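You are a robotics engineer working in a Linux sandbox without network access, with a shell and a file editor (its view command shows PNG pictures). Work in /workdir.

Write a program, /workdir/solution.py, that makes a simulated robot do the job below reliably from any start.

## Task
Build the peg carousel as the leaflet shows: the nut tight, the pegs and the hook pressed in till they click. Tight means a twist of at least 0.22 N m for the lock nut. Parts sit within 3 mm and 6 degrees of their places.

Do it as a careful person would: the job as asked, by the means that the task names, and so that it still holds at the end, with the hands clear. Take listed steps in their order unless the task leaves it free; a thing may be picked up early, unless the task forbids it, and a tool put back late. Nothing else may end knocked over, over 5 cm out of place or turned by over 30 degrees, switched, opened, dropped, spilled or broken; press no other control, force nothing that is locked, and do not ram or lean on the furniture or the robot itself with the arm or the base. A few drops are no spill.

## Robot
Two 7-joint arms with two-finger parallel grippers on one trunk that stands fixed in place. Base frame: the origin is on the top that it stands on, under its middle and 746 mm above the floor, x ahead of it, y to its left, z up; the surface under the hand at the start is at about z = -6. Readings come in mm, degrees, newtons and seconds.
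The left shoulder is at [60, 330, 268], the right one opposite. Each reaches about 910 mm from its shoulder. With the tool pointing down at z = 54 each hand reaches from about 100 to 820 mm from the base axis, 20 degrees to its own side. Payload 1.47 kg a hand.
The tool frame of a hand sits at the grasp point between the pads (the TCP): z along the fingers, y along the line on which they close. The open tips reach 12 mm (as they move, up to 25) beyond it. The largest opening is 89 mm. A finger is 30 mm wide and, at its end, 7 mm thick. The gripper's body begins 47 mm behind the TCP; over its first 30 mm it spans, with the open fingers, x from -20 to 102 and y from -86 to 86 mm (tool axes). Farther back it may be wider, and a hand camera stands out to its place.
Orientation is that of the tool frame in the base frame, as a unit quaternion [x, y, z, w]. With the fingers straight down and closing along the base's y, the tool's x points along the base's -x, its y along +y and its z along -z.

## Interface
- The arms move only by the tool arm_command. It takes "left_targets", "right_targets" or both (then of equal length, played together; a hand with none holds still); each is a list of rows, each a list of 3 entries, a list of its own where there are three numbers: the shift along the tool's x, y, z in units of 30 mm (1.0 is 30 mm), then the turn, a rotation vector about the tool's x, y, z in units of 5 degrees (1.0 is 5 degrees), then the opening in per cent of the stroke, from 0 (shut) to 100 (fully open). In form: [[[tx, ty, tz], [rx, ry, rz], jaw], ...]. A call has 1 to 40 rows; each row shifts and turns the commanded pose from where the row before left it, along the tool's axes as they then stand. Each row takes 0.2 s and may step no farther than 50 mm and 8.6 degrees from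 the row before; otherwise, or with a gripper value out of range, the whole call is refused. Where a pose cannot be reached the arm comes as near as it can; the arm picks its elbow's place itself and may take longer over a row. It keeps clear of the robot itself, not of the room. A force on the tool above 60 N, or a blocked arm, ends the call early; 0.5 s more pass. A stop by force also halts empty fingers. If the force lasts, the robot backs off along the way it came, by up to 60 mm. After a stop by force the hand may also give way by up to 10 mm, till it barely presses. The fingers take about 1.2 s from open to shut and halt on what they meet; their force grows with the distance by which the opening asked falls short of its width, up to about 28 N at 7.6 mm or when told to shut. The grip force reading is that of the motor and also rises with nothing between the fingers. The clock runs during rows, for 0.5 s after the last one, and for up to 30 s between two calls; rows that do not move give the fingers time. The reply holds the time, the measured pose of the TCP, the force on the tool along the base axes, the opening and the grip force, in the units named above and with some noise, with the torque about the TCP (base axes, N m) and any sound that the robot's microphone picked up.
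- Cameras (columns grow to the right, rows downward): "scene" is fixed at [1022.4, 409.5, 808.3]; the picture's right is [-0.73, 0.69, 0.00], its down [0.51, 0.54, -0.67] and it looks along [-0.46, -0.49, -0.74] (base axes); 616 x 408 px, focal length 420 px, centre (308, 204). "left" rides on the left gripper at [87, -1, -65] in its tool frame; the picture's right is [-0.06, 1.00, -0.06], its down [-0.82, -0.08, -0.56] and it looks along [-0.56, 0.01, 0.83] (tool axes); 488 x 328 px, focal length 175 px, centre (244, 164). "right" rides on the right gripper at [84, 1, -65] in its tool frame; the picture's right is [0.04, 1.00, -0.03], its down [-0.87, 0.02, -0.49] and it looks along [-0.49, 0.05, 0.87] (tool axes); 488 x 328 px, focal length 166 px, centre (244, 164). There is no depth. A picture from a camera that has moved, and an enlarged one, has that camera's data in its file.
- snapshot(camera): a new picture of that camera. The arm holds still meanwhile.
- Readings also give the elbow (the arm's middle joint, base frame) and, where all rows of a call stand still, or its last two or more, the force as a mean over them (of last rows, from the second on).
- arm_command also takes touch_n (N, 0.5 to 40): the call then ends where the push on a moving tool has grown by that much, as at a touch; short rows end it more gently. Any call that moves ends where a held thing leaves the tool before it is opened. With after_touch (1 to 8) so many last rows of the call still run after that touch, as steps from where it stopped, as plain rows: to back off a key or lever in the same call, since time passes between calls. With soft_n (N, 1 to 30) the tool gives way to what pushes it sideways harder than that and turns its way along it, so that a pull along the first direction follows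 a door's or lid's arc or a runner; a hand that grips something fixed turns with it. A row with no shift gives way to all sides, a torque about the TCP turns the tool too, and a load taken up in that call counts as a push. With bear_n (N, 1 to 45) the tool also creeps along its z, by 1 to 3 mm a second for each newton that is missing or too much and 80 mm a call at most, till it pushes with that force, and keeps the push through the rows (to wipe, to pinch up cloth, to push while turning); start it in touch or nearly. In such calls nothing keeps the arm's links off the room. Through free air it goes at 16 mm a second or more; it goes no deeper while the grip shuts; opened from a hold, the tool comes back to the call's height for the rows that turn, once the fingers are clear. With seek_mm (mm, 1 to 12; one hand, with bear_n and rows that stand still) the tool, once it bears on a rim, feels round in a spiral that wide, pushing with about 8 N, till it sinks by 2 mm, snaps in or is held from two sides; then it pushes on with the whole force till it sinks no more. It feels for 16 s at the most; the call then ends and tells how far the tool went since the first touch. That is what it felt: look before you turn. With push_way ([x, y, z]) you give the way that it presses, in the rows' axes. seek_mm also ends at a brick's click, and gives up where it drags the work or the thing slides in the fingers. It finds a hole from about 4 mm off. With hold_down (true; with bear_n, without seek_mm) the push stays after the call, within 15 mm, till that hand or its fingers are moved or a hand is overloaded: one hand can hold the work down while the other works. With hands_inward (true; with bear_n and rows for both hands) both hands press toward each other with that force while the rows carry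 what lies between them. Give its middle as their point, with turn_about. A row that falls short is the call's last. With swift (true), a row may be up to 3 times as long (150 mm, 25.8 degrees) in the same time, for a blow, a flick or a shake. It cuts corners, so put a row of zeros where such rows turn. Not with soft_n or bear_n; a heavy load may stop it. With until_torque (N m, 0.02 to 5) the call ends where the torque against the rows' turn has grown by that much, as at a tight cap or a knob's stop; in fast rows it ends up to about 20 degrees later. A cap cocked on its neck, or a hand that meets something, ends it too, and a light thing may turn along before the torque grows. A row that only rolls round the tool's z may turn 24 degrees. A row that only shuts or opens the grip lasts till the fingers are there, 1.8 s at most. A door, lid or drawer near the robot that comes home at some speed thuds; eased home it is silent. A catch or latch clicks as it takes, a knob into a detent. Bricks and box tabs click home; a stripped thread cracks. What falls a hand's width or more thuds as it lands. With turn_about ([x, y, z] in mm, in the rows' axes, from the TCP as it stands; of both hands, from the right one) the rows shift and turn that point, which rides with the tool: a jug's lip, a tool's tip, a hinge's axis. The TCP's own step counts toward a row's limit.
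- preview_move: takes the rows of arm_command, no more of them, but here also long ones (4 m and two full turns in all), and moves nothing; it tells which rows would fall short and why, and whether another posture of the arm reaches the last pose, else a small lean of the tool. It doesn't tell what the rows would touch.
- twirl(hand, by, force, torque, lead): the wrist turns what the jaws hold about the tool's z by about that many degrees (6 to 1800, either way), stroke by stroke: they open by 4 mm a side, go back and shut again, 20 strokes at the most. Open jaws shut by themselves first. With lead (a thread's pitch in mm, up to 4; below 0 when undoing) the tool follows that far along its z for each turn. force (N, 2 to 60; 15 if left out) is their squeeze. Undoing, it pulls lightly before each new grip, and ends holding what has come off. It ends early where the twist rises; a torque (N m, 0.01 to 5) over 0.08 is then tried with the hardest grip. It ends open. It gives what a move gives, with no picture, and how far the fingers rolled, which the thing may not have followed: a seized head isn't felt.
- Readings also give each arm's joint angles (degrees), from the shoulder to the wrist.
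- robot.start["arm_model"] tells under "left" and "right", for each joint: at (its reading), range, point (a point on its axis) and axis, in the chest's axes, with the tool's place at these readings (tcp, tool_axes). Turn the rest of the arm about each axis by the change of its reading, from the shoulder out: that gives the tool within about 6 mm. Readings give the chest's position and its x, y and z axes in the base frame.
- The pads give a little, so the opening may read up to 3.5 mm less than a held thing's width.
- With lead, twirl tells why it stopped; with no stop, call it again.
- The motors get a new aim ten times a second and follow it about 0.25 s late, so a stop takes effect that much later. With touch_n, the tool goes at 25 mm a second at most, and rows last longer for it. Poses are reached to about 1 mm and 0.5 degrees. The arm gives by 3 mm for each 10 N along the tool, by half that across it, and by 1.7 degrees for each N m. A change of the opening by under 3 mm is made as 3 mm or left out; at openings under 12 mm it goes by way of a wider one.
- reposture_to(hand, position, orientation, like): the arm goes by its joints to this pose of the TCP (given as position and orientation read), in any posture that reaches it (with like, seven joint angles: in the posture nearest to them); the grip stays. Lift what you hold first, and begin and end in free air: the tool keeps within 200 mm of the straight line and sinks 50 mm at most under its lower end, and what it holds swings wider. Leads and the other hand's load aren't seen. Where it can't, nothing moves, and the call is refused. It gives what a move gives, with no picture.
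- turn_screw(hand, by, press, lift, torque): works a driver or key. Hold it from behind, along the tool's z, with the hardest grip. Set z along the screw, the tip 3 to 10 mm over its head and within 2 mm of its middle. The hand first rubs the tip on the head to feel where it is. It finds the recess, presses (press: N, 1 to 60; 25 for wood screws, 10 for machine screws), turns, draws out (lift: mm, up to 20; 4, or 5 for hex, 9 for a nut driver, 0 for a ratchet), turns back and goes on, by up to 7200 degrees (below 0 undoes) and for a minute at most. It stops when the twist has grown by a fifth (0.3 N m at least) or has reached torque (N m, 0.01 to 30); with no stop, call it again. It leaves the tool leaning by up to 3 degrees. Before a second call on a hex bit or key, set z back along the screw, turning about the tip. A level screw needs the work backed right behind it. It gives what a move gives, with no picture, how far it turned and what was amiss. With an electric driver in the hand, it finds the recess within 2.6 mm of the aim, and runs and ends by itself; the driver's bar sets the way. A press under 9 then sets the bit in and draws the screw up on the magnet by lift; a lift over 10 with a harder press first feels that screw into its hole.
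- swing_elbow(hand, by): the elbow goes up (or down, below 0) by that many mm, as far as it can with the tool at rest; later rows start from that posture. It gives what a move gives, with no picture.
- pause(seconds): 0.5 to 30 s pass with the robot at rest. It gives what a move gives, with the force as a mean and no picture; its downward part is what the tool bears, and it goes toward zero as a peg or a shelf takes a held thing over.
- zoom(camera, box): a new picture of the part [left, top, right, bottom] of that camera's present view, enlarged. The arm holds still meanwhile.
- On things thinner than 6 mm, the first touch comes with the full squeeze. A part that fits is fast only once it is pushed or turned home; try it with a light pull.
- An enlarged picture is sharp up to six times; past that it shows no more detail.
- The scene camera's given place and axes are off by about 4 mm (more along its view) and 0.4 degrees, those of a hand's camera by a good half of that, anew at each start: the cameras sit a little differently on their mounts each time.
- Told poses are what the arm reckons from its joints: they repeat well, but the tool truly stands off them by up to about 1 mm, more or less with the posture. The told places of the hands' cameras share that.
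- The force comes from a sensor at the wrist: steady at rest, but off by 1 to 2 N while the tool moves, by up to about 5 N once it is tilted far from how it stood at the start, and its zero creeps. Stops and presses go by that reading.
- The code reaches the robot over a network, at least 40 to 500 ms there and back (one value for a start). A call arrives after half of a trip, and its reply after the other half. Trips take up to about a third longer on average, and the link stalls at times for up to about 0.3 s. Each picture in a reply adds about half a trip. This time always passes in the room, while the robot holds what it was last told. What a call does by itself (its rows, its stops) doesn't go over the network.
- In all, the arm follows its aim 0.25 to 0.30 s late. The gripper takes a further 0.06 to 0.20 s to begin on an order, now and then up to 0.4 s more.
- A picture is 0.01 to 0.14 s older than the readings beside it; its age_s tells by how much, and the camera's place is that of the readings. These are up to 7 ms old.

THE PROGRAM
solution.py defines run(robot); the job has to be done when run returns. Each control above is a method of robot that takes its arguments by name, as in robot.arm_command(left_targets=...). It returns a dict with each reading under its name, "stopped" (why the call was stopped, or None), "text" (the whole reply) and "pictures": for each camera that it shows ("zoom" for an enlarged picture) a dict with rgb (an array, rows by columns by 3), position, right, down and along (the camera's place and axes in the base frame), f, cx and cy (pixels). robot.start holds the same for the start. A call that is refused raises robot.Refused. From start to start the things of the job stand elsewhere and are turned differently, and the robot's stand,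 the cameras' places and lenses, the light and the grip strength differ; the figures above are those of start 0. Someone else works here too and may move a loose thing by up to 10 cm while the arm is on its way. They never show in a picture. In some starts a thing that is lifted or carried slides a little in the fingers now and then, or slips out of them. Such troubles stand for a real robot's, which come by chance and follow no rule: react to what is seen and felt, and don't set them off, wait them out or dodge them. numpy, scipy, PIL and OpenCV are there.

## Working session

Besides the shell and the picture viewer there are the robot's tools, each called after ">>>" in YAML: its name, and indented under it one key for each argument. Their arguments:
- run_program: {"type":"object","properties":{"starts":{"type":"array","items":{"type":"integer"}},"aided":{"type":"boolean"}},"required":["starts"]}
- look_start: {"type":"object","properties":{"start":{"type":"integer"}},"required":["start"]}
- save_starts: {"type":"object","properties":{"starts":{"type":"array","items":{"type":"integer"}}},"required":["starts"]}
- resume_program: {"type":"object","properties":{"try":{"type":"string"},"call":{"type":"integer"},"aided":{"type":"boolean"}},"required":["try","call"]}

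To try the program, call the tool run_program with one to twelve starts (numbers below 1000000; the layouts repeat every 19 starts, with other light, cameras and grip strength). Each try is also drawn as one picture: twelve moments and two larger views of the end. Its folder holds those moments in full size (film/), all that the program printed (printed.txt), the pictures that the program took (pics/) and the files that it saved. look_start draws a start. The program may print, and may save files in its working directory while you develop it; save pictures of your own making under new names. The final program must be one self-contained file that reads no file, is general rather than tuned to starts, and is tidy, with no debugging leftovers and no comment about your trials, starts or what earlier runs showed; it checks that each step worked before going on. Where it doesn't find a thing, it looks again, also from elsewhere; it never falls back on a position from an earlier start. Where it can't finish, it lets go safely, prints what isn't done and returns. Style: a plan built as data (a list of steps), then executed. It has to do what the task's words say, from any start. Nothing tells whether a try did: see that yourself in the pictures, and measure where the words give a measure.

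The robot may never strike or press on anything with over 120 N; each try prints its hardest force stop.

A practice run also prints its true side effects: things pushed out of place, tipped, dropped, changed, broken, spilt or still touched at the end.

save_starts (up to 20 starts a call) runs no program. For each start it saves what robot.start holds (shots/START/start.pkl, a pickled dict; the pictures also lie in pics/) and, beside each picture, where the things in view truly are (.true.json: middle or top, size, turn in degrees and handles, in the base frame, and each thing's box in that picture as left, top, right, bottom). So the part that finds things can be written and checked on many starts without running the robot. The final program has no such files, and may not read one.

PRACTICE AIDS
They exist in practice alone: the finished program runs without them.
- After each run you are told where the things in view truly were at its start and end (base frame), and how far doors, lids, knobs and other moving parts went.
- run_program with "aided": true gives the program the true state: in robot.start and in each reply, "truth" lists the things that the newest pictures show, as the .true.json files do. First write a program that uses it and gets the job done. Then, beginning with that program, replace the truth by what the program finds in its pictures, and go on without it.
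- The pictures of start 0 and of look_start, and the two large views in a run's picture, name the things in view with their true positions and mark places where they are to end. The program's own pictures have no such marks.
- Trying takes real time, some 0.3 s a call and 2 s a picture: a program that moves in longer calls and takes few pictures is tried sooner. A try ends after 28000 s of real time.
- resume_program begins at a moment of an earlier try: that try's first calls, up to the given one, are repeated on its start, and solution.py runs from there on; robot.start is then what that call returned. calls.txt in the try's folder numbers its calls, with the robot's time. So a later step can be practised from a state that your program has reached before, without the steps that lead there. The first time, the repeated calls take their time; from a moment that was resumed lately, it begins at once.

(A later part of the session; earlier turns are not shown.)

```bash
cd /workdir && cat src/h_plan.py
```

```text
# ---------------------------------------------------------------- planning grips and ways

# way: the poses from free air to the tool's pose; exit: those that lead back to free air.
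Reach = namedtuple("Reach", "cost hand load opening way exit")

MOST_TILT = 66
HANDOVER_COST = 4
STANDOFF, HOVER = 55, 30
ASTRIDE = 46          # the opening with which the fingers come down round an arm's end
CAGED = 26.5          # the one with which they hem it in, without a grip
LAST_ARM = (ARM, 0)   # the seat of the arm that points at the rack, and is borrowed to rake with


def cheapest(costs, groups, each=1):
    """Indices by rising cost, with at most so many from each group."""
    order = np.lexsort((costs, groups))
    order = order[np.arange(len(order)) - np.searchsorted(groups[order], groups[order]) < each]
    return order[np.argsort(costs[order])]


def trace(way):
    """Closely spaced poses along a way, without its first."""
    return np.concatenate([line(a, b, 6)[1:] for a, b in zip(way, way[1:])])


def room(obstacles, tools, width, load=None):
    """For each tool pose, how near the gripper and its load come to the obstacles."""
    points, palm = hand_points(width)
    points = points if load is None else np.r_[points, load.skin]
    return np.minimum(obstacles.clearance(tools, points), obstacles.clearance(tools, palm, 25) - 5)


def lays(load, most_tilt):
    """The tool poses that lay a load on the mat at the board's origin; first those from which it has least to fall."""
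    kind, found = load.kind, []
    for stance, spin in product(kind.stances, kind.spins if kind.is_round else [0]):
        T = stance @ turn(z=spin) @ pose(-kind.middle)
        pointing = (T @ inv(load.T))[:3, 2]
        askew = max(arccos(-pointing[2]) - most_tilt, 0)
        T = turn(y=askew) @ turn(z=-heading(pointing)) @ T
        tool = shift(z=MAT_TOP - apply(T, kind.skin)[:, 2].min()) @ T @ inv(load.T)
        drop = max(0, *(1 - room(GROUND, tool, load.pinch.width + extra)[0] for extra in (0, OPENINGS[0])))
        cost = drop + apply(tool, load.middle)[2] + arccos(-tool[2, 2]) / 15 + 2 * askew * (kind is HOOK)
        found.append((cost, shift(z=drop) @ tool))
    return [tool for _, tool in sorted(found, key=lambda item: item[0])]


class Planner:
    """Chooses grips, postures and ways that are clear of all that the scene holds."""

    def __init__(self, scene, hands):
        self.scene, self.hands = scene, hands

    def other(self, hand):
        return self.hands[hand is self.hands[0]]

    def by_side(self, part):
        """Both hands, first the one on the part's side."""
        return sorted(self.hands, key=lambda hand: -hand.sign * apply(inv(self.scene.board), part.middle)[0])

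    def obstacles(self, hand, *but):
        return union(self.scene.things(*but), self.other(hand).shape)

    def body(self, hand, tool):
        """The room that a hand and its arm would take at a pose."""
        return hand.shape_at(tool, hand.postures(tool, self.scene.things())[0][0])

    def without(self, parts, *added):
        """A planner for the scene as it will be once these loose parts are gone, and any others have come."""
        cleared = copy(self.scene)
        cleared.loose = [part for part in cleared.loose if part not in parts] + list(added)
        return Planner(cleared, self.hands)

    def route(self, hand, goal):
        """Two poses, above the hand and above the goal, between which the arm can swing; and its last posture."""
        obstacles, here = self.obstacles(hand), hand.pose
        least = min(0, hand.arm_room(obstacles, hand.joints[None])[0] - 3)
        levels = self.scene.board[2, 3] + np.array([-99, 90, 150, 220, 300])
        for margin, back, level, pull in product((16, 8), (0, 90), levels, (0, 0.15, 0.3)):
            ends = [pose((hand.shoulder - T[:3, 3]) * (pull, pull, 0) * (level > T[2, 3]))
                    @ shift(z=max(level - T[2, 3], 0)) @ T for T in np.array([here, goal]) @ shift(z=-back)]
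            Q, free = hand.postures(ends, obstacles)
            Q[:1] = hand.chain.follow(hand.joints, ends[:1])
            if np.allclose(ends[0], here):
                Q[0], free[0] = hand.joints, 1
            if free.min() <= least:
                continue
            swing = np.linspace(*Q, int(np.abs((Q[1] - Q[0]) * (20, 20, 10, 15, 8, 8, 4)).max()) + 3)
            path = np.r_[line(here, ends[0], 20), hand.chain.forward(swing)[0][1:-1], line(ends[1], goal, 20)]
            gaps = room(obstacles, path, hand.width, hand.load)
            gone = np.r_[0, np.cumsum(norm(np.diff(path[:, :3] * (60, 60, 60, 1), axis=0), axis=(1, 2)))]
            wanted = np.minimum(gaps[0] + 0.05 * gone, gaps[-1] + 0.05 * (gone[-1] - gone)).clip(max=margin) - 2
            if (gaps > wanted).all() and hand.arm_room(obstacles, np.r_[swing, hand.chain.follow(Q[1], [goal])]).min() > least:
                return *ends, Q[1]
        return None

    def post(self, hand):
        """The pose, out of the other hand's way, from which a hand watches the carousel."""
        things, angles = self.scene.things(), lattice((490, 450, 410), (78, 66, 90, 102), (58, 50, 42))
        tools = np.array([hand.facing(self.scene.board[:3, 3], *some) for some in angles * (1, hand.sign, 1)])
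        gaps = np.minimum(hand.postures(tools, things)[1], room(things, tools, hand.width) / 2)
        return tools[np.argmin(np.abs(angles - angles[0]) @ (0.03, 0.05, 0.1) + 8 * nearness(gaps, 8) + 99 * (gaps <= 0))]

    def sidestep(self, hand):
        """The end of a short straight move that gives a hand more room and brings it nearer to its post."""
        obstacles, post = self.obstacles(hand), self.post(hand)

        def worth(end):
            path = line(hand.pose, end, 8)[1:]
            gaps = np.minimum(room(obstacles, path, hand.width, hand.load), 2 * hand.postures(path, obstacles)[1])
            return 5 * min(gaps.min(), 3) + gaps[-1] - norm((end - post)[:3, 3]) / 10

        return max((pose(apply(turn(z=yaw), (60, 0, rise))) @ hand.pose
                    for yaw, rise in product(range(0, 360, 30), (-15, 0, 60))), key=worth)

    def beside(self, hand, part):
        """What a hand has to keep clear of at a part, with the other hand at its post."""
        return union(self.scene.things(part), self.body(self.other(hand), self.post(self.other(hand))))

    def vantage(self, hand, points, distance, earlier):
        """The tool pose whose camera best shows what the earlier photos show little of, or from one side only."""
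        things, middle = self.scene.things(), points.mean(0)
        screens = things[things.distances(points).min(1) > -1]
        angles = lattice(range(0, 360, 30), (12, 30, 45, 58), (0, 90, 180, 270), (14, 35))
        tools = np.array([hand.facing(middle, distance, *some) for some in angles])
        obstacles = self.obstacles(hand)
        costs = hand.effort(tools, obstacles) + angles[:, 1] / 20
        usable = np.flatnonzero((costs < 9) & (obstacles.clearance(tools, hand_outposts(hand.width), 50) > 45))
        usable = usable[cheapest(costs[usable], usable // 8, 2)]
        if len(usable) == 0:
            raise Trouble(f"the {hand.side} hand has no place to look from")
        worth = np.array([hand.view(tools[k]).behind(screens).sees(points) for k in usable], float)
        sights = (tools[usable] @ hand.mount)[:, :3, 3] - middle
        for photo in earlier:
            sight = photo.T[:3, 3] - middle
            apart = arccos(sights @ sight / distance / norm(sight))
            worth *= np.where(photo.behind(screens).sees(points), 0.05 + 0.45 * (apart[:, None] / 60).clip(max=1), 1)
        return tools[usable[np.argmax(np.log(worth.sum(1) + 1e-9) - 0.08 * costs[usable])]]

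    def seating(self, hand, load, seat):
        """The pose of the part at its seat in which this hand best brings it there, if there is one."""
        if load.pinch is not load.kind.pinches[0] or arccos(-load.T[2, 2]) > load.kind.lean + 10:
            return None
        places = np.array([seat @ turn(z=spin) for spin in load.kind.spins])
        tools, obstacles = places @ inv(load.T), self.scene.things()
        costs = np.maximum(*(hand.effort(shift(z=z) @ tools, obstacles) for z in (0, load.kind.entry + 30)))
        gaps = np.minimum(*(room(obstacles, tools, load.pinch.width + extra) for extra in (0, RELEASE)))
        costs += np.where(gaps > 0.3, 2 * nearness(gaps, 4), np.inf)
        return places[costs.argmin()] if np.isfinite(costs.min()) else None

    def meeting(self, giver, load, seat):
        """Where the giver holds its load out, and the other hand's reach for a grip that can seat it."""
        taker, kind, table = self.other(giver), load.kind, grips(load.kind)
        body = union(PALM, fingers(load.pinch.width), fingers(load.pinch.width + OPENINGS[0]))
        frames = [load.T @ turn(z=spin) for spin in (range(0, 180, 30) if kind.is_round else [0])]
        frame, grip = lattice(range(len(frames)), np.flatnonzero(table.seats)).astype(int).T
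        tools = np.array(frames)[frame] @ table.tools[grip]
        opening = kind.pinches[0].width + OPENINGS[0]
        gaps = body.clearance(tools, hand_outposts(opening))
        costs = table.costs[grip] + arccos(-table.tools[grip, 2, 2]) / 20 + 3 * nearness(gaps, 8) + 99 * (gaps < 2)
        tried = 0
        for k in cheapest(costs, 10000 * frame + table.groups[grip])[:30]:
            taken = Part(kind, inv(table.tools[grip[k]]), kind.pinches[0])
            path = line(tools[k] @ shift(z=-STANDOFF), tools[k], 12)
            if room(body, path, opening).min() < 2 or room(body, tools[k], taken.pinch.width)[0] < 2:
                continue
            tried += 1
            if tried < 9 and self.seating(taker, taken, seat) is not None:
                place = self.meeting_place(giver, load, path)
                if place is not None:
                    return place, Reach(costs[k], taker, taken, opening, place @ path[[0, -1]], [])
        return None

    def meeting_place(self, giver, load, path):
        """A pose of the giver, low and beside the carousel, at which the taker can follow a path in its frame."""
        taker, board, things = self.other(giver), self.scene.board, self.scene.things()
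        across = Rotation.align_vectors([(0, giver.sign, 0)], [path[0, :3, 2] - (0, 0, 1)])[0].as_matrix()
        turns = np.array([turn(z=yaw) @ turn(x=tilt) @ turn(y=roll) @ pose(axes=across)
                          for yaw, tilt, roll in product((-50, -25, 0, 25, 50), (-25, 0, 25), range(0, 360, 20))])
        turns = turns[(turns[:, 2, 2] < 0.2) & ((turns @ path[0])[:, 2, 2] < 0.2)]
        spots = lattice((-160, 160), (-90, 0), (20, 70, 130))
        places = np.concatenate([pose(spot) @ turns for spot in apply(board, spots)])
        costs = giver.effort(places, things) + (places[:, 2, 3] - board[2, 3]) / 80
        for hand, T in ((taker, path[0]), (taker, path[-1]), (giver, shift(z=-STANDOFF))):
            best = np.argsort(costs)[:len(costs) // 2]
            places, costs = places[best], costs[best] + hand.effort(places[best] @ T, things) / 2
        for place in places[np.argsort(costs)[:np.isfinite(costs).sum()]]:
            if (room(things, [place, place @ shift(z=-STANDOFF)], 50, load).min() > 15
                    and room(things, place @ path[[0, -1]], 50).min() > 15
                    and taker.postures(place @ path[-1], self.body(giver, place))[1] > 7):
                return place
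        return None

    def reaches(self, hand, part, allowed=True):
        """The ways in which a hand can take a part up with the grips allowed, best first."""
        kind, table, obstacles = part.kind, grips(part.kind), self.beside(hand, part)
        spins = [0]
        if kind.is_round:
            lying = heading(part.T[2]) + np.array([0, -12, 12, -25, 25, -40, 40])
            spins = lying if abs(part.T[2, 2]) < 0.9 else range(0, 180, 15)
        frames = [[part.T @ turn(z=spin)] * len(kind.pinches) for spin in spins]
        frames.insert(0, [levelled(frames[0][0], pinch) for pinch in kind.pinches])
        tools = np.array(frames)[:, table.pinches] @ table.tools
        frame, grip = np.nonzero((arccos(-tools[..., 2, 2]) < MOST_TILT) & allowed)
        tools, groups = tools[frame, grip], 10000 * frame + table.groups[grip]
        near = obstacles[obstacles.distances(part.middle)[:, 0] < 160]
        gaps = np.zeros(len(tools))
        for index, pinch in enumerate(kind.pinches):
            for points in (hand_outposts(pinch.width)[:8:3], hand_outposts(pinch.width + OPENINGS[-1])):
                some = (table.pinches[grip] == index) & (gaps >= 0)
                gaps[some] = near.clearance(tools[some], points, 6) - 1
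        free = np.flatnonzero(gaps > 0)
        costs = table.costs[grip] + arccos(-tools[:, 2, 2]) / 30 + 2 * nearness(gaps, 3) + 2 * (frame == 0)
        free = free[cheapest(costs[free], groups[free], 3)]
        free = free[obstacles.clearance(tools[free], PALM_POINTS, 7) > 6]
        costs[free] += hand.effort(tools[free], obstacles)
        exits = self.exits(part, obstacles)
        for k in sorted(free[np.isfinite(costs[free])], key=costs.__getitem__)[:60]:
            load = Part(kind, inv(table.tools[grip[k]]), kind.pinches[table.pinches[grip[k]]])
            found = self.ways(hand, tools[k], load.pinch.width, part, obstacles, exits)
            if found:
                yield Reach(costs[k], hand, load, *found)

    def exits(self, part, obstacles):
        """The series of shifts by which a part itself can come away: straight up, or first a little up and aside."""
        gaps = obstacles.distances(part.skin).min(1)
        touching, around = obstacles[(gaps > -2) & (gaps < 1.5)], obstacles[(gaps >= 1.5) & (gaps < 120)]
        sideways = [(self.scene.board @ turn(z=yaw))[:3, 0] for yaw in range(0, 360, 45) if not part.racked]
        series = [[(0, 0, 70)]] + [[(0, 0, z), far * way + (0, 0, z), far * way + (0, 0, 70)]
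                                   for far, way, z in product((20, 45, 75), sideways, (4, 23))]
        free = []
        for shifts in series:
            path = trace([pose()] + [pose(step) for step in shifts])
            if around.clearance(path, part.skin).min() > 0.5 and (
                    part.racked or touching.clearance(path, part.skin).min() > -2.5):
                free.append(shifts)
        return free

    def ways(self, hand, tool, width, part, obstacles, exits):
        """The opening, the way in and the way out for a grip, if it has them."""
        def first_free(series, things, opening):
            for shifts in series:
                way = np.array([tool] + [pose(step) @ tool for step in shifts])
                path = trace(way)
                if (things.clearance(path, hand_outposts(opening)).min() > 0.7 and room(things, path, opening).min() > 0.7
                        and np.isfinite(hand.effort(way, obstacles)).all()):
                    return way
            return None

        for opening in (min(width + extra, int(STROKE)) for extra in OPENINGS):
            if room(obstacles, tool, opening)[0] > 0.9 and room(obstacles, tool, width)[0] > 0.9:
                way_in = first_free([[-70 * tool[:3, 2]], [(0, 0, 70)], *exits], union(obstacles, part.bulk), opening)
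                way_out = None if way_in is None else first_free(exits, obstacles, width)
                if way_out is not None:
                    return opening, way_in[::-1], way_out[1:]
        return None

    def pick(self, part, seat=None):
        """The best reach for a part: to seat it with the same hand, else with the other, else to lay it elsewhere."""
        table, fallback = grips(part.kind), None
        for hand in self.by_side(part):
            best = next(self.reaches(hand, part), None)
            fallback = fallback or best
            if best and seat is None:
                break
            if best:
                direct = next((reach for reach in islice(self.reaches(hand, part, table.seats), 25)
                               if self.seating(hand, reach.load, seat) is not None), None)
                if direct and direct.cost < best.cost + HANDOVER_COST:
                    return direct
                passed = next((reach for reach in islice(self.reaches(hand, part, table.passes), 5)
                               if self.meeting(hand, reach.load, seat)), None)
                if passed or direct:
                    return passed or direct
        return fallback

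    def easiest(self, parts):
        """Of parts of one kind, the one to take next: upright arms first, but lying pegs while there is most room."""
        order = sorted(parts, key=lambda part: (part.misses // 2, round(part.T[2, 2]) * (-1 if part.kind is ARM else 1),
                                                part.racked * norm(part.middle - self.scene.hub[:3, 3])))
        return next((part for part in order if self.pick(part)), order[0])

    def is_trapped(self, part):
        """Whether a part cannot be taken up, whichever others are taken first."""
        left = [other for other in self.scene.loose if not other.racked and other.bulk.distance(part.skin, 80).min() < 80]
        while part in left:
            planner = self.without(self.scene.loose, *left)
            free = next((other for other in sorted(left, key=lambda other: other is not part) if planner.pick(other)), None)
            if free is None:
                return True
            left.remove(free)
        return False

    def in_the_way(self, part, means):
        """A neighbour to lay aside: one of the fewest without which the means get at a part, else one beyond them."""
        gaps = {other: other.bulk.distance(part.skin, 110).min() + 40 * other.racked for other in self.scene.loose}
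        near = sorted((other for other in gaps if gaps[other] < 110 and other is not part), key=gaps.get)[:7]
        if not means(self.without(near), part):
            return None
        group = next((near[:count] for count in range(len(near)) if means(self.without(near[:count]), part)), near)
        beyond = [other for other in near[len(group):] if not other.racked]
        return next((other for other in group[::-1] + beyond if group and self.pick(other)), None)

    def pulls(self, part):
        """Level shifts that bring a part farther into the open, best first."""
        board, solids, things, found = self.scene.board, self.scene.solids, self.scene.things(part), []
        column = np.r_[part.skin, part.skin + (0, 0, 45)]
        for yaw, far in product(range(0, 360, 30), (35, 55, 80)):
            pull = far * (board @ turn(z=yaw))[:3, 0]
            before, after = (solids[len(GROUND.poses):].distance(column + step, 30).mean() for step in (0, pull))
            tracks = np.linspace(part.skin, part.skin + pull, far // 4) + (0, 0, 3)
            stuck, bumped = ((shape.distance(tracks).min(0) < 0).mean() for shape in (solids, things))
            brink = apply(inv(board), part.skin + pull)[:, 1].min() - TABLE_EDGE
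            found.append((before - after + 80 * stuck + 8 * bumped + far / 12 + 60 * nearness(brink, 70), pull))
        return [pull for cost, pull in sorted(found, key=lambda item: item[0])[:10] if cost < 10]

    def stroke(self, hand, load, part, on_top):
        """The way on which the shut fingers, or the tenon of an arm in them, draw a part along: from behind or on its top.

        It leads over the end of the stroke, over its start and down, and then along the stroke.
        """
        board, things, width = self.scene.board, self.beside(hand, part), load.pinch.width if load else 0
        prongs = [shift(z=ARM.entry) @ inv(load.T)] if load else [on_tiptoe(tilt, 0) for tilt in (0, -25, 25, -45, 45)]
        holds = np.array([pose(axes=board[:3, :3]) @ turn(z=yaw) @ prong for prong in prongs for yaw in range(0, 360, 15)])
        efforts = hand.effort(pose(part.middle) @ holds, things) + arccos(-holds[:, 2, 2]) / 30
        levels = [part.skin[:, 2].max() - board[2, 3] + 2.5] if on_top else [TABLE_TOP + 1.3, MAT_TOP + 1.3]
        spots = lattice(range(-60, 61, 3), range(-60, 61, 3), levels)
        spots = apply(board, spots + apply(inv(board), part.middle) * (1, 1, 0))
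        spots = spots[self.scene.things().distance(spots + (0, 0, 6)) > 7]
        points = np.r_[hand_outposts(width), load.skin[::3]] if load else hand_outposts(width)
        for pull in self.pulls(part):
            ahead = spots[:, None] + np.outer(range(8, 25, 2), pull / norm(pull))
            depths = np.minimum(*(part.bulk.distance(ahead + (0, 0, z)) for z in (2.5, 7))).min(1)
            bites = part.bulk.distance(spots) < 3.5 if on_top else depths < -1.5
            spot, hold = np.nonzero(np.outer(bites, np.isfinite(efforts)))
            costs = efforts[hold] + np.abs(np.cross(spots[spot] - part.middle, pull)[:, 2]) / norm(pull) / 6
            tools = holds[hold]
            tools[:, :3, 3] += spots[spot]
            for some in (points[::12], points[::4], points):
                gaps = np.minimum(self.scene.things()[len(GROUND.poses):].clearance(tools, some, 4),
                                  4 * things.clearance(pose(pull) @ tools, some, 4))
                tools, hold, costs, gaps = [column[gaps > 1.5] for column in (tools, hold, costs, gaps)]
            free = cheapest(costs - gaps, hold, 3)
            for k, lift in product(free[things.clearance(tools[free], PALM_POINTS, 7) > 6][:25], (80, 24, 17)):
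                way = np.array([shift(z=z) @ pose(along * pull) @ tools[k]
                                for along, z in ((1, 90), (1, lift), (0, lift), (0, 0), (1, 0), (1, 90))])
                if (room(things, trace(way), width, load).min() > 0.7 and room(part.bulk, trace(way[:4]), width, load).min() > 1.5
                        and np.isfinite(hand.effort(way, things)).all()):
                    return way[:5]
        return None

    def rakes(self, part):
        """The means to rake a part with, best first: a hand, its reach for an arm if it needs one, and if it bears on top."""
        hands = self.by_side(part)
        yield from ((hand, None, False) for hand in hands)
        if LAST_ARM in self.scene.built and (NUT, 0) not in self.scene.built:
            table, arm = grips(ARM), self.scene.built[LAST_ARM]
            by_eye = (table.pinches == 1) & (table.tools[:, 2, 2] < -0.9)
            far_out = by_eye & (table.tools[:, 0] @ (0, 0, 20, 1) > EYES[1] + 7)
            for allowed in [by_eye] + [far_out & (table.groups == group) for group in np.unique(table.groups[far_out])]:
                yield from ((hands[0], reach, False) for reach in islice(self.reaches(hands[0], arm, allowed), 1))
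        yield from ((hand, None, True) for hand in hands)

    def raking(self, part):
        """The first of these means that has a stroke, and that stroke."""
        for hand, reach, on_top in self.rakes(part):
            way = self.stroke(hand, reach and reach.load, part, on_top)
            if way is not None:
                return hand, reach, on_top, way
        return None

    def resting(self, hand, load):
        """A tool pose that lays the load on a free spot of the mat, well away from the table's edge."""
        board, things, opening = self.scene.board, self.scene.things(), load.pinch.width + OPENINGS[0]
        standing, spots = things[len(GROUND.poses):], lattice(range(-270, 291, 20), range(-80, 101, 20), [0])
        free = np.minimum(standing.distance(apply(board, spots + (0, 0, MAT_TOP + 15)), 80), JIG.distance(spots, 80))
        spots, free = spots[np.argsort(-free)[:40]], -np.sort(-free)[:40]
        for lay in (lay for most_tilt in (55, 35, 15) for lay in lays(load, most_tilt)[:3]):
            tools = np.array([board @ pose(spot) @ turn(z=yaw) @ lay for spot in spots for yaw in range(0, 360, 30)])
            gaps = standing.clearance(tools, np.r_[load.skin[::4], hand_outposts(50), PALM_POINTS[::9]], 30)
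            costs = hand.effort(tools, things) - np.repeat(free, 12) / 20 - gaps / 5
            for k in np.argsort(costs)[:20]:
                path = line(shift(z=4) @ tools[k], shift(z=20) @ tools[k] @ shift(z=-STANDOFF), 10)
                if room(things, path, opening, load).min() > 2 and np.isfinite(costs[k] + hand.effort(path, things)).all():
                    return tools[k]
        raise Trouble(f"there is no free spot for the {load.kind.name}")

    def bearing(self, hand, part, obstacles):
        """A cost, and the stand (hand, part, tool pose) in which the shut fingertips rest on a part from above."""
        spot, width, angles = (0, 0, 12), 0, lattice(range(0, 360, 15), (0, -15, 15, -30, 30))
        if part.kind is HOOK:
            spot, width, angles = (0, 0, 22.5), 6, lattice(HOOK.spins, [0])
        if part.kind is ARM:
            spot, angles = (17, 0, 8), lattice(range(0, 360, 20), (-35, 35, -50, 50))
        top = pose(apply(part.T, spot)) @ turn(z=heading(part.T[:, 0]))
        tools = np.array([top @ turn(z=spin) @ on_tiptoe(tilt, width) for spin, tilt in angles])
        outward, across = (top[:2, 3] - origin[:2] for origin in (hand.shoulder, self.scene.hub[:, 3]))
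        costs = np.maximum(*(hand.effort(shift(z=z) @ tools, obstacles) for z in (0, HOVER))) + np.abs(angles[:, 1]) / 8
        costs += np.abs(tools[:, :2, 1] @ outward) / norm(outward) - tools[:, :2, 0] @ across / 200 + norm(outward) / 100
        costs[room(obstacles, tools, width) < 2] = np.inf
        return costs.min(), (hand, part, tools[costs.argmin()])

    def holding_down(self, part, busy, tool):
        """The same for the other hand, while the busy one works round a pose."""
        body = self.body(busy, tool)
        taken = [body.at(pose(offset)) for offset in lattice((-15, 15), (-15, 15), (-HOVER, HOVER))]
        return self.bearing(self.other(busy), part, union(self.scene.things(part), *taken))

    def pressing(self, part, counterparts):
        """The stands of the hands: one on any of the counterparts, to hold it down, and then one on the part."""
        options = []
        for hand in self.hands:
            cost, stand = self.bearing(hand, part, self.scene.things(part))
            for counterpart in counterparts:
                extra, hold = self.holding_down(counterpart, hand, stand[2])
                options.append((cost + extra / 2 - norm(counterpart.middle - part.middle) / 15, [hold, stand]))
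            if not counterparts:
                options.append((cost, [stand]))
        cost, stands = min(options, key=lambda option: option[0])
        if not np.isfinite(cost):
            raise Trouble(f"no hand can press the {part.kind.name}")
        note(1, 'pressing', [(hand.side, round(arccos(-tool[2, 2]))) for hand, _, tool in stands], cost)
        return stands

    def screwing(self):
        """The hand that turns the nut and its pose at the middle of a stroke; the other's pose astride an arm's end."""
        scene, options = self.scene, []
        sweep = union(disc(114, (95, 175)), disc(64, (55, 350))).at(scene.hub)
        for hand in self.hands:
            outward = heading(scene.hub[:3, 3] - hand.shoulder)
            middle = pose(scene.built[NUT, 0].T[:3, 3] + (0, 0, 5 + tip(36))) @ turn(z=outward + 180) @ DOWN
            turning = hand.effort(middle, scene.things())[0] + norm(middle[:3, 3] - hand.shoulder) / 200
            for arm in scene.arms.values():
                tools = np.array([arm.T @ shift(EYES[1], 0, 4) @ DOWN @ turn(y=tilt) @ shift(z=-12) @ turn(z=flip)
                                  for tilt, flip in product((40, 50, 60, 68), (0, 180))])
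                gaps = np.minimum(room(sweep, tools, 40), 4 * room(scene.things(arm), tools, 40))
                costs = np.maximum(*(self.other(hand).effort(tools @ shift(z=-z), union(sweep, scene.things()))
                                     for z in (0, STANDOFF))) + np.where(gaps > 4, 4 * nearness(gaps, 16), np.inf)
                options.append((turning + costs.min(), hand, middle, tools[costs.argmin()]))
        cost, *choice = min(options, key=lambda option: option[0])
        if not np.isfinite(cost):
            raise Trouble("no hand can steady the carousel")
        return choice

    def straightening(self, spoke):
        """One hand's stand across the hub from an arm; the other's pose astride its outer eye, in its seat's frame."""
        scene, options = self.scene, []
        things = scene.things(scene.arms[spoke], scene.built[RED, spoke])
        for hand, tilt, flip in product(self.hands, (0, 20, 40), (0, 180)):
            astride = shift(EYES[1], 0, 1) @ DOWN @ turn(y=tilt) @ shift(z=-tip(25)) @ turn(z=flip)
            way = scene.seat(ARM, spoke) @ line(astride, astride @ shift(z=-STANDOFF), 30)
            gap = room(things, way, ASTRIDE).min()
            cost = hand.effort(way, things).max() + norm(way[0, :3, 3] - hand.shoulder) / 60 + tilt / 15
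            if gap > 4 and np.isfinite(cost):
                options.append((cost + 4 * nearness(gap, 15), hand, astride, way[0]))
        for _, hand, astride, tool in sorted(options, key=lambda option: option[0]):
            cost, hold = min((self.holding_down(scene.arms[(spoke + k) % 6], hand, tool) for k in (2, 3, 4)),
                             key=lambda option: option[0])
            if np.isfinite(cost):
                return hold, astride
        raise Trouble("the hands cannot get at the arm")
```

```bash
cd /workdir && cat src/g_scene.py src/j_run.py && cat dev/opening.py
```

```text
# ---------------------------------------------------------------- what is where

NUDGES = np.array([shift(x, y) @ turn(z=yaw) for x, y, yaw
                   in sorted(lattice(range(-20, 21, 2), range(-20, 21, 2), range(-27, 28, 3)), key=norm)])


class Scene:
    """The board and the things round it, the loose parts, and the parts built in by (kind, spoke)."""

    def __init__(self, board, furniture):
        self.board = self.hub = board
        self.jig, self.furniture = union(GROUND, JIG).at(board), furniture
        self.loose, self.built = [], {}

    @property
    def solids(self):
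        return union(self.jig, *self.furniture)

    @property
    def parts(self):
        return self.loose + list(self.built.values())

    @property
    def arms(self):
        return {spoke: part for (kind, spoke), part in self.built.items() if kind is ARM}

    @property
    def hub_corners(self):
        return apply(self.hub, lattice((-25, 25), (-25, 25), [0]))

    @property
    def turned(self):
        """How far the hub has turned in its cup."""
        return heading((inv(self.board) @ self.hub)[:, 0])

    def things(self, *but):
        return union(self.solids, *(part.bulk for part in self.parts if part not in but))

    def seat(self, kind, spoke):
        """The pose in which a part is let go on the carousel."""
        if kind is ARM:
            return self.hub @ turn(z=60 * spoke) @ shift(SOCKET_RADIUS)
        if kind in (NUT, HOOK):
            return self.hub @ shift(z=THREAD_START if kind is NUT else HOOK_HOME)
        return self.arms[spoke].T @ shift(EYES[kind is RED], 0, 8)

    def askew(self, spoke):
        """How far an arm's outer eye lies beside its place."""
        return abs(apply(inv(self.seat(ARM, spoke)) @ self.arms[spoke].T, (EYES[1], 0, 0))[1])

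    def refit(self, part, photos, **options):
        """A part's pose in these photos, or None if they show that it is not near where it was."""
        kind, others = part.kind, self.things(part)
        photos = [photo.behind(others) for photo in photos]
        fits = [locate(Part(kind, part.T @ turn(z=spin)), photos, **options)
                for spin in (range(0, 180, 30) if kind in (YELLOW, RED) else [0])]
        T, met = max(fits, key=lambda fit: fit[1].mean())
        note(2, 'refit', kind.name, met.mean(), len(met), untwist(inv(part.T) @ T), keep=(kind, part.T, T, photos))
        if len(met) < 30:
            return part.T
        if kind.is_round:
            T = T @ turn(z=heading((inv(T) @ part.T)[:, 0]))
        return T if met.mean() > kind.proof - 0.1 else None

    def confirm(self, part, photos, **options):
        """Tells whether a loose part is near where it was, and follows it; if it is not, it is struck off."""
        if part.racked:
            options = {"slack": (2, 2, 0.05, 0.05, 0.05, 3), "pivot": pose(part.middle), "shape": part.kind.top}
        T = self.refit(part, photos, **options)
        if T is None or (part.racked and norm(apply(T, part.kind.middle) - part.middle) > 5):
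            self.loose.remove(part)
            return False
        part.T = T
        return True

    def spot_carousel(self, photos):
        """The hub's rough pose, by the colours at points on its top, off its top and on the arms."""
        def around(*spots):
            return np.concatenate([apply(turn(z=60 * k), spots) for k in range(6)])

        probes = [("white", around((27, 15.5, 0), (29.5, 11.5, 0), (29.5, -11.5, 0)), 1),
                  ("white", around((38, 22, 0), (27, 0, 0), (22, 2.5, 0), (22, -2.5, 0)), -1)]
        probes += [("blue", apply(inv(self.hub) @ arm.T, lattice((12, 25, 65, 78), (-3.5, 3.5), [8])), 0.7)
                   for arm in self.arms.values()]
        poses, others, score, most = self.hub @ NUDGES, self.things(*self.arms.values()), np.zeros(len(NUDGES)), 20
        for (colour, points, weight), photo in product(probes, photos):
            for point in points[photo.behind(others).sees(apply(self.hub, points))]:
                score += weight * sample(photo.score(colour), [photo.project(poses[:, :3] @ np.r_[point, 1])])[0]
                most += max(weight, 0)
        return poses[score.argmax() if score.max() > score[0] + 0.15 * most else 0]

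    def turn_carousel(self, angle):
        change = self.hub @ turn(z=angle) @ inv(self.hub)
        self.hub = change @ self.hub
        for part in self.built.values():
            part.T = change @ part.T

    def follow_board(self):
        """The hub has little play in its cup: where it has gone farther, the board has slid, with all on it."""
        drift = (self.hub - self.board)[:3, 3]
        if norm(drift) > 2.5:
            note(1, 'BOARD MOVED', drift)
            for part in self.loose:
                if GROUND[1:].at(self.board).distance(part.middle * (1, 1, 0) - (0, 0, 50)) < 0:
                    part.T = pose(drift) @ part.T
            self.board, self.jig = pose(drift) @ self.board, self.jig.at(pose(drift))

    def inspect(self, photos):
        """Follows the carousel, which may turn in its cup, and the arms, which have play in their sockets."""
        arms, before, self.hub = self.arms, self.hub, self.spot_carousel(photos)
        if len(arms) < ARM.count:
            things = union(self.jig, *(arm.bulk.at(self.hub @ inv(before)) for arm in arms.values()))
            T, met = fit_edges(socket_outline, [photo.layers("white") for photo in photos], self.hub,
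                               [photo.behind(things) for photo in photos], (1, 1, 0.1, 0.01, 0.01, 4), (3, 2, 1, 0.7))
        else:
            star = union(*(ARM.top.at(inv(before) @ arm.T) for arm in arms.values()))
            T, met = locate(Part(ARM, self.hub), [photo.behind(self.things(*arms.values())) for photo in photos],
                            (0.7, 0.7, 0.05, 0.01, 0.01, 2), (5, 3, 2), self.hub, star)
        note(2, 'hub', met.mean(), len(met), untwist(inv(self.hub) @ T))
        self.hub = T if met.mean() > 0.55 and len(met) > 30 else self.hub
        for part in self.built.values():
            part.T = self.hub @ inv(before) @ part.T
        for arm in arms.values():
            T = self.refit(arm, photos, slack=(0.7, 0.7, 0.05, 0.01, 0.01, 2), reaches=(5, 3, 2, 1), pivot=arm.T)
            arm.T = arm.T if T is None else T
        if len(arms) == ARM.count:
            tenons = apply(inv(self.hub), [arms[spoke].T[:3, 3] for spoke in range(6)])
            middle = tenons.mean(0) * (1, 1, 0)
            self.hub = self.hub @ pose(middle) @ turn(z=wrap(heading((tenons - middle).T), 60).mean())
        for (kind, spoke), part in self.built.items():
            if kind in (YELLOW, RED):
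                part.T = self.seat(kind, spoke)
        self.follow_board()


# ---------------------------------------------------------------- the plan

Step = namedtuple("Step", "name action arguments", defaults=[()])
SPOKES = (3, 4, 2, 5, 1, 0)
ATTEMPTS = 20


def each_spoke(name, action, kind):
    return [Step(f"{name} {kind.name} {count}", action, (kind, spoke)) for count, spoke in enumerate(SPOKES, 1)]


PLAN = [
    Step("find the hub", Cell.find_hub),
    Step("measure the hub", Cell.calibrate),
    Step("find the parts", Cell.survey, HALVES),
    *each_spoke("set in", Cell.place, ARM)[:-1],
    Step("clear the gap beside the rack", Cell.clear_gap),
    Step("set in the last arm", Cell.place, LAST_ARM),
    Step("free what lies under the rack", Cell.uncover),
    Step("set the lock nut on", Cell.place, (NUT,)),
    Step("tighten the lock nut", Cell.tighten),
    *each_spoke("set in", Cell.place, YELLOW),
    *each_spoke("press in", Cell.press, YELLOW),
    *each_spoke("set in", Cell.place, RED),
    *each_spoke("press in", Cell.press, RED),
    Step("set the hook on", Cell.place, (HOOK,)),
    Step("press the hook in", Cell.press, (HOOK,)),
    Step("turn the carousel back", Cell.turn_back, SPOKES[:1]),
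    *(Step(f"straighten arm {count}", Cell.straighten, (spoke,)) for count, spoke in enumerate(SPOKES, 1)),
    Step("take the hands away", Cell.stand_clear),
]


def attempt(cell, step):
    """Tries a step till it works; tells whether it did. A measurement with too little in view counts as a trouble."""
    for hand in cell.hands:
        hand.shunned.clear()
    for count in range(ATTEMPTS):
        try:
            if count or step is PLAN[-1]:
                cell.recover()
            step.action(cell, *step.arguments)
            return True
        except (Trouble, ValueError, LookupError, cv2.error) as trouble:
            note(1, '' if isinstance(trouble, Trouble) else 'EXC ' + traceback.format_exc())
            print(f"{step.name}: {trouble}")
    return False


def run(robot):
    cell = Cell(robot)
    for index, step in enumerate(PLAN):
        if not attempt(cell, step):
            if cell.scene:
                attempt(cell, PLAN[-1])
            print("Not done:", ", ".join(step.name for step in PLAN[index:]))
            return
    print("The carousel is built.")
"""mock of the opening moves on saved shots; opening.py 'list' [jitters] [deep]"""
import mock,lib
from mock import *
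ALL=sorted(int(d.split('/')[-2]) for d in glob.glob('/workdir/shots/*/start.pkl'))
def begin(st,rng=None):
    class R: start=pickle.load(open('/workdir/shots/%d/start.pkl'%st,'rb'))
    c=Cell(R); m=Mock(c); m.start=R.start; c.link.readings=dict(R.start)
    B=BOARD[st%19]; B=pose(B[:3,3]*(1,1,0)+(0,0,66)+np.r_[rng.normal(0,5,2),0])@turn(z=round(heading(B[:,0])/10)*10)
    c.set_board(B); return c
f='/workdir/tmp/boards.pkl'
if not os.path.exists(f): pickle.dump({k:state(latest(k),3).scene.board for k in range(19)},open(f,'wb'))
BOARD=pickle.load(open(f,'rb'))
if __name__=='__main__':
  bad=[];n=0
  for st in eval(sys.argv[1]):
    for j in range(int(sys.argv[2])):
        rng=np.random.default_rng(st*100+j); c=begin(st,rng); n+=1; phase=0
        try:
            c.come_in(c.hands[0]); c.stand_clear(); J=[int(np.degrees(h.joints[0])) for h in c.hands]
            if len(sys.argv)>3:
                phase=1; near=c.scene.hub[:3,3]
                for hand in c.hands:
                    outward=heading(near-hand.shoulder); k=0
                    for view in [hand.facing(near,d,outward+hand.sign*a,p) for d,a,p in ((230,120,55),(180,110,20),(230,0,-15),(180,-110,20))]+[c.planner.post(hand)]:
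                        if np.isfinite(hand.effort(view,c.scene.things())[0]): c.travel(hand,view); k+=1
                    if k<3: raise Trouble('few views')
                phase=2; c.set_board(shift(z=rng.uniform(-8,8)+66-BOARD[st%19][2,3])@BOARD[st%19]); sc=c.scene
                for area in HALVES:
                    low,high=np.transpose(area); hand,size=c.hands[int(sum(area[0])<0)],norm(high-low)
                    floor=apply(sc.board,lattice(*np.linspace(low+25,high-25,15).T,[MAT_TOP+8]))
                    c.look(hand,floor[sc.jig.distance(floor)>2],130+0.4*size,4)
        except Trouble as t: bad.append(st); print(st,st%19,j,phase,t,flush=True)
  print(len(bad),'of',n)
```

```bash
cd /workdir && cat src/a_base.py && cat dev/mock.py dev/ed.py && cat tmp/why.py && grep -n "def glimpse_leaflet" -A32 src/e_find.py
```

```text
"""Builds the peg carousel: arms, lock nut, yellow pegs, red pegs, hook.

Lengths are in mm, angles in degrees; poses are 4x4 matrices in the base frame.
"""
from collections import namedtuple
from copy import copy
from dataclasses import dataclass
from functools import cached_property, lru_cache, partial
from itertools import islice, product

import cv2
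import numpy as np
from numpy.linalg import inv, norm
from scipy.optimize import least_squares
from scipy.spatial.transform import Rotation


class Trouble(Exception):
    """A step did not work out."""


# ---------------------------------------------------------------- poses

def pose(position=(0, 0, 0), axes=np.eye(3)):
    out = np.eye(4)
    out[:3, :3], out[:3, 3] = axes, position
    return out


def shift(x=0.0, y=0.0, z=0.0):
    return pose((x, y, z))


def twist(v):
    """The pose with shift v[:3] and rotation vector v[3:6]."""
    return pose(v[:3], cv2.Rodrigues(np.radians(np.asarray(v[3:6], float)))[0])


def turn(x=0.0, y=0.0, z=0.0):
    return twist((0, 0, 0, x, y, z))


def untwist(T):
    return np.r_[T[:3, 3], np.degrees(Rotation.from_matrix(T[:3, :3]).as_rotvec())]


def apply(T, points):
    return np.asarray(points, float) @ T[:3, :3].T + T[:3, 3]


def heading(v):
    return np.degrees(np.arctan2(v[1], v[0]))


def wrap(angle, period=360):
    return (angle + period / 2) % period - period / 2


def arccos(c):
    return np.degrees(np.arccos(np.clip(c, -1, 1)))


def line(a, b, pitch):
    """Poses on the straight way from one pose to another, both included."""
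    way = untwist(inv(a) @ b)
    return np.array([a @ twist(way * t) for t in np.linspace(0, 1, int(norm(way * (1, 1, 1, 2, 2, 2)) / pitch) + 2)])


def nearness(gap, wanted):
    """A cost that grows from 0 to 1 as a gap shrinks below what is wanted."""
    return np.maximum(1 - gap / wanted, 0)


def lattice(*axes):
    return np.array(list(product(*axes)), float)


DOWN = turn(y=180)


# ---------------------------------------------------------------- arm kinematics

def read_pose(reply, side):
    return pose(reply[side + "_position"], Rotation.from_quat(reply[side + "_orientation"]).as_matrix())


class Chain:
    """Forward and inverse kinematics of one arm, for many postures at once (radians)."""

    WRIST = 247

    def __init__(self, start, side):
        model, chest = start["arm_model"][side], np.array(start["chest axes"])
        self.zero = np.radians(model["at"])
        self.low, self.high = np.radians(model["range"]).T
        self.points = np.array(model["point"]) @ chest + start["chest position"]
        self.axes = np.array(model["axis"]) @ chest
        self.axes /= norm(self.axes, axis=1)[:, None]
        self.cross = [np.cross(np.eye(3), axis) for axis in self.axes]
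        self.tool = read_pose(start, side)

    def forward(self, Q):
        """Tool poses, and each joint's point and axis."""
        T = np.tile(np.eye(4), (len(Q), 1, 1))
        R, t = T[:, :3, :3], T[:, :3, 3]
        points, axes = np.zeros((2, len(Q), 7, 3))
        for j, K in enumerate(self.cross):
            points[:, j], axes[:, j] = R @ self.points[j] + t, R @ self.axes[j]
            a = (Q[:, j] - self.zero[j])[:, None, None]
            R = R @ (np.eye(3) + np.sin(a) * K + (1 - np.cos(a)) * (K @ K))
            t = points[:, j] - R @ self.points[j]
        T[:, :3, :3], T[:, :3, 3] = R, t
        return T @ self.tool, points, axes

    def solve(self, goals, swivel=0.0):
        """Postures for tool poses, with the elbow up or swivelled aside, and which of them are well within reach."""
        goals = np.reshape(goals, (-1, 4, 4))
        if len(goals) == 0:
            return np.zeros((0, 7)), np.zeros(0, bool)
        wrist = goals[:, :3, 3] - self.WRIST * goals[:, :3, 2] - self.points[0]
        Q = np.tile(np.radians([0, 10, 0, 80, 0, 70, 0]), (len(goals), 1))
        Q[:, 0] = np.arctan2(wrist[:, 1], wrist[:, 0]) * self.axes[0, 2]
        rest = self.forward(Q)[0][:, :3, :3].transpose(0, 2, 1) @ goals[:, :3, :3]
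        Q[:, 6] = np.arctan2(rest[:, 1, 0] - rest[:, 0, 1], rest[:, 0, 0] + rest[:, 1, 1])
        Q[:, 6] *= np.sign(self.axes[6] @ self.tool[:3, 2])
        return self.descend(Q, goals, swivel, 22)

    def follow(self, joints, goals):
        """The postures in which straight moves from one posture to these tool poses end."""
        return self.descend(np.tile(joints, (len(goals), 1)), np.asarray(goals), 0, 0)[0]

    def descend(self, Q, goals, swivel, easing):
        """Steps postures toward tool poses; so many of the first steps also ease the elbow toward its swivel."""
        for i in range(30):
            T, points, axes = self.forward(Q)
            spin = Rotation.from_matrix(goals[:, :3, :3] @ T[:, :3, :3].transpose(0, 2, 1)).as_rotvec()
            error = np.c_[(goals[:, :3, 3] - T[:, :3, 3]) / 300, spin]
            J = np.concatenate([np.cross(axes, T[:, None, :3, 3] - points) / 300, axes], 2)
            ease = ((0, 0, swivel, 0, 0, 0, 0) - Q) * (0, 0, 0.3, 0, 0.05, 0, 0) * (i < easing)
            left = error - np.einsum("njk,nj->nk", J, ease)
            step = ease + (J @ np.linalg.solve(J.transpose(0, 2, 1) @ J + 2e-3 * np.eye(6), left[..., None]))[..., 0]
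            Q += step / np.maximum(1, np.abs(step).max(1) / 0.3)[:, None]
            Q[:, 6] = wrap(Q[:, 6], 2 * np.pi)
            Q[:, :6] = np.clip(Q[:, :6], self.low[:6] + np.radians([8, 8, 8, 25, 8, 8]), self.high[:6] - np.radians(8))
        return Q, (norm(error, axis=1) < 0.003) & (np.abs(Q[:, 6]) < self.high[6] - np.radians(15))
"""kinematic mock: perception always agrees, no contacts"""
import lib
from lib import *
class Mock:
    class Refused(Exception): pass
    def __init__(s,c): s.c=c; s.n=0; c.link.robot=s
    def out(s,**k): s.n+=1; return dict(s.c.link.readings,**{'stopped':None,'heard':None,**k})
    def hand(s,side): return s.c.hands[side=='right']
    def set(s,h,T,Q=None):
        if Q is None:
            Q=h.chain.follow(h.joints,[T])[0]
        s.c.link.readings.update({h.side+'_position':T[:3,3],h.side+'_orientation':Rotation.from_matrix(T[:3,:3]).as_quat(),h.side+'_joint angles':np.degrees(Q)})
    def arm_command(s,left_targets=None,right_targets=None,**k):
        h=s.c.hands[left_targets is None]; T=read_pose(s.c.link.readings,h.side); rows=left_targets or right_targets
        assert len(rows)<=40
        for t,r,j in rows: T=T@twist(np.r_[np.array(t)*30,np.array(r)*5]); assert 0<=j<=100
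        s.set(h,T); w=h.side+'_gripper_width'
        if j>0: s.c.link.readings[w]=j*.888
        elif not h.load: s.c.link.readings[w]=getattr(h,'want',0)
        return s.out(heard='snap' if k.get('touch_n',0)>20 else None)
    def reposture_to(s,hand,position,orientation,like):
        s.set(s.hand(hand),pose(position,Rotation.from_quat(orientation).as_matrix()),np.radians(like)); return s.out()
    def pause(s,**k): return s.out()
_g=Hand.grasp
def grasp(self,part,pinch,*a): self.want=pinch.width; _g(self,part,pinch,*a); self.want=0
Hand.grasp=grasp
Hand.photograph=lambda self,*a,**k: self.view(self.pose)
Scene.refit=lambda self,part,*a,**k: part.T
Scene.inspect=lambda *a: None
Cell.survey=lambda *a: None
_r=Cell.rake
def rake(self,part,hand,reach,top,way):
    _p=Cell.put_down; Cell.put_down=lambda *a: None
    try: _r(self,part,hand,reach,top,way); lib.print("TOP") if top else 0
    finally: Cell.put_down=_p
    d=(way[4]-way[3])[:3,3]; part.T=pose(d*(1-5/norm(d)))@part.T
Cell.rake=rake
def tighten(self): self.planner.screwing(); self.scene.built[NUT,0].T=self.scene.hub@shift(z=NUT_HOME); self.stand_clear()
PLAN[:]=[Step(p.name,tighten) if p.action is Cell.tighten else p for p in PLAN]
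def latest(st,step=3):
    rs=[r for r in sorted(glob.glob('/workdir/runs/*_start*/states.bin')) if int(r.split('_start')[1].split('/')[0])%19==st and any(x[0]==step for x in records(r))]
    return rs[-1].split('/')[-2] if rs else None
if __name__=='__main__':
  for a in sys.argv[1:] or map(str,range(19)):
    run=a if '_' in a else latest(int(a))
    if not run: continue
    c=state(run,3) if '_' in a else fresh(int(a)); m=Mock(c); c.expected=20
    if a=='6': q=max((q for q in c.scene.loose if q.kind is RED and not q.racked),key=lambda q:q.middle[1]); q.T=c.scene.board@shift(242,-42,-50)@turn(z=202)@turn(y=87)
    out=[]; t0=time.time(); lib.print=lambda t: out.append(t.replace('set in ','').replace('the ','').replace(' peg',''))
    if os.environ.get('V'): lib.VERBOSE=1; lib.print=print
    for step in PLAN[3:]:
        b=lib._dumps((c,c.link.readings),False)
        try: ok=attempt(c,step)
        except KeyError: continue
        if not ok:
            kind=step.arguments[0] if step.arguments else None; c0=lib._loads(b,c.link)[0]
            out.append('FAIL '+str([apply(inv(c.scene.board),q.middle).round().tolist() for q in c0.scene.loose if q.kind is kind])); open('/workdir/tmp/fail%s_%d.bin'%(a,PLAN.index(step)),'wb').write(b)
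            if sum('FAIL' in o for o in out)>2: break
    print(run,'%.0fs'%(time.time()-t0),m.n,' | '.join(dict.fromkeys(out)),flush=True)
import glob
def sub(old,new):
    hits=[f for f in glob.glob('/workdir/src/*.py')+['/workdir/dev/tail.py'] if old in open(f).read()]
    assert len(hits)==1 and open(hits[0]).read().count(old)==1,(hits,old)
    s=open(hits[0]).read(); open(hits[0],'w').write(s.replace(old,new))
def between(a,b,new):
    """replace from a (incl.) up to b (excl.)"""
    hits=[f for f in glob.glob('/workdir/src/*.py')+['/workdir/dev/tail.py'] if a in open(f).read()]
    assert len(hits)==1 and open(hits[0]).read().count(a)==1,(hits,a)
    s=open(hits[0]).read(); i=s.index(a); j=s.index(b,i+1) if b else len(s); open(hits[0],'w').write(s[:i]+new+s[j:])
from n184 import *
def why(self,hand,goal,n=14):
        obstacles, here = self.obstacles(hand), hand.pose
        least = min(0, hand.arm_room(obstacles, hand.joints[None])[0] - 3); print('least',least,np.degrees(hand.joints).round())
        levels = self.scene.board[2, 3] + np.array([-99, 300])
        for margin, back, level, pull in islice(product((8,), (0, 90), levels, (0, 0.15, 0.3)),n):
            if level<0 and pull: continue
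            ends = [pose((hand.shoulder - T[:3, 3]) * (pull, pull, 0) * (level > T[2, 3]))
                    @ shift(z=max(level - T[2, 3], 0)) @ T for T in np.array([here, goal]) @ shift(z=-back)]
            Q, free = hand.postures(ends, obstacles)
            Q[:1] = hand.chain.follow(hand.joints, ends[:1])
            if np.allclose(ends[0], here):
                Q[0], free[0] = hand.joints, 1
            if free.min() <= least:
                print(back,level,pull,'free',free); continue
            swing = np.linspace(*Q, int(np.abs((Q[1] - Q[0]) * (20, 20, 10, 15, 8, 8, 4)).max()) + 3)
            path = np.r_[line(here, ends[0], 20), hand.chain.forward(swing)[0][1:-1], line(ends[1], goal, 20)]
            gaps = room(obstacles, path, hand.width, hand.load)
            gone = np.r_[0, np.cumsum(norm(np.diff(path[:, :3] * (60, 60, 60, 1), axis=0), axis=(1, 2)))]
            wanted = np.minimum(gaps[0] + 0.05 * gone, gaps[-1] + 0.05 * (gone[-1] - gone)).clip(max=margin) - 2
            ar=hand.arm_room(obstacles, swing); k=ar.argmin(); l=hand.limbs(swing[k:k+1])[0]; a=obstacles.distance(l,200)-LIMB; w=hand.walls.distance(l,200)-LIMB
            print(back,round(level),pull,np.degrees(Q[1]).round(),'hand',(gaps-wanted).min().round(1),'arm',ar.min().round(1),k,len(ar),'obst',a.argmin(),a.min().round(),'wall',w.argmin(),w.min().round())
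if __name__=='__main__':
    B=shift(468,80,66)@turn(z=100); c=begin(184,B); P=c.planner; h=c.hands[0]
    c.retire(c.hands[1])
    why(P,h,P.post(h))
    try: c.stand_clear(); print('ok')
    except Trouble as t: print(t); why(P,h,P.post(h))
    for sw in (0,.5,-.5,.9):
        Q,r=h.chain.solve(P.post(h),sw); l=h.limbs(Q)[0]; print(sw,np.degrees(Q).round(),h.arm_room(c.scene.things(),Q),(c.scene.things().distance(l,200)-LIMB).min().round(),(h.walls.distance(l,200)-LIMB).min().round())
65:def glimpse_leaflet(board, picture):
66-    """The leaflet's stand, roughly, from the fixed camera's picture."""
67-    photo = Photo(picture["rgb"], picture["f"], (picture["cx"], picture["cy"]), camera_pose(picture))
68-    sheet = apply(board @ shift(0, 185, TABLE_TOP) @ LEAFLET_LEAN, lattice(range(-120, 121, 8), [0], range(40, 200, 8)))
69-    photo.white = np.float32(np.percentile(photo.at(photo.rgb, sheet), 70, axis=0))
70-    return find_leaflet(board, [photo])
71-
72-
73-def find_cloth(board, photos):
74-    """Boxes round wide things whose colour is much warmer than the table's."""
75-    grid = lattice(range(-630, 540, 6), range(-190, 320, 6), [-45])
76-    points, edge = apply(board, grid), apply(board, lattice(range(-380, 381, 10), (-175, -155), [TABLE_TOP]))
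77-    votes = np.zeros(len(grid))
78-    warmth = [np.float32(np.log((photo.rgb[..., 0] + 6.0) / (photo.rgb[..., 2] + 6.0) * photo.white[2] / photo.white[0]))
79-              for photo in photos]
80-    wood = np.median(np.concatenate([photo.at(image, edge) for photo, image in zip(photos, warmth)]))
81-    for photo, image in zip(photos, warmth):
82-        votes += np.sign(sample(image, [photo.project(points)])[0] - wood - 0.25) * photo.sees(points)
83-    wide = cv2.morphologyEx(np.uint8(votes > 0).reshape(195, -1), cv2.MORPH_OPEN, np.ones((8, 8)))
84-    count, labels = cv2.connectedComponents(wide)
85-    spans = [np.percentile(grid[labels.ravel() == k], (0, 100), axis=0).T for k in range(1, count)]
86-    return [box(x + (inset, -inset), y + (inset, -inset), (TABLE_TOP, top)).at(board)
87-            for x, y, _ in spans for inset, top in ((-8, -25), (12, 10))]
88-
89-
90-def find_racked(board, photos, known):
91-    """The parts that sit in their racks and are not yet known."""
92-    found = []
93-    for kind in KINDS:
94-        for home in kind.homes:
95-            part = Part(kind, board @ home, racked=True)
96-            if any(norm(other.middle - part.middle) < 10 for other in known + found):
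97-                continue
```

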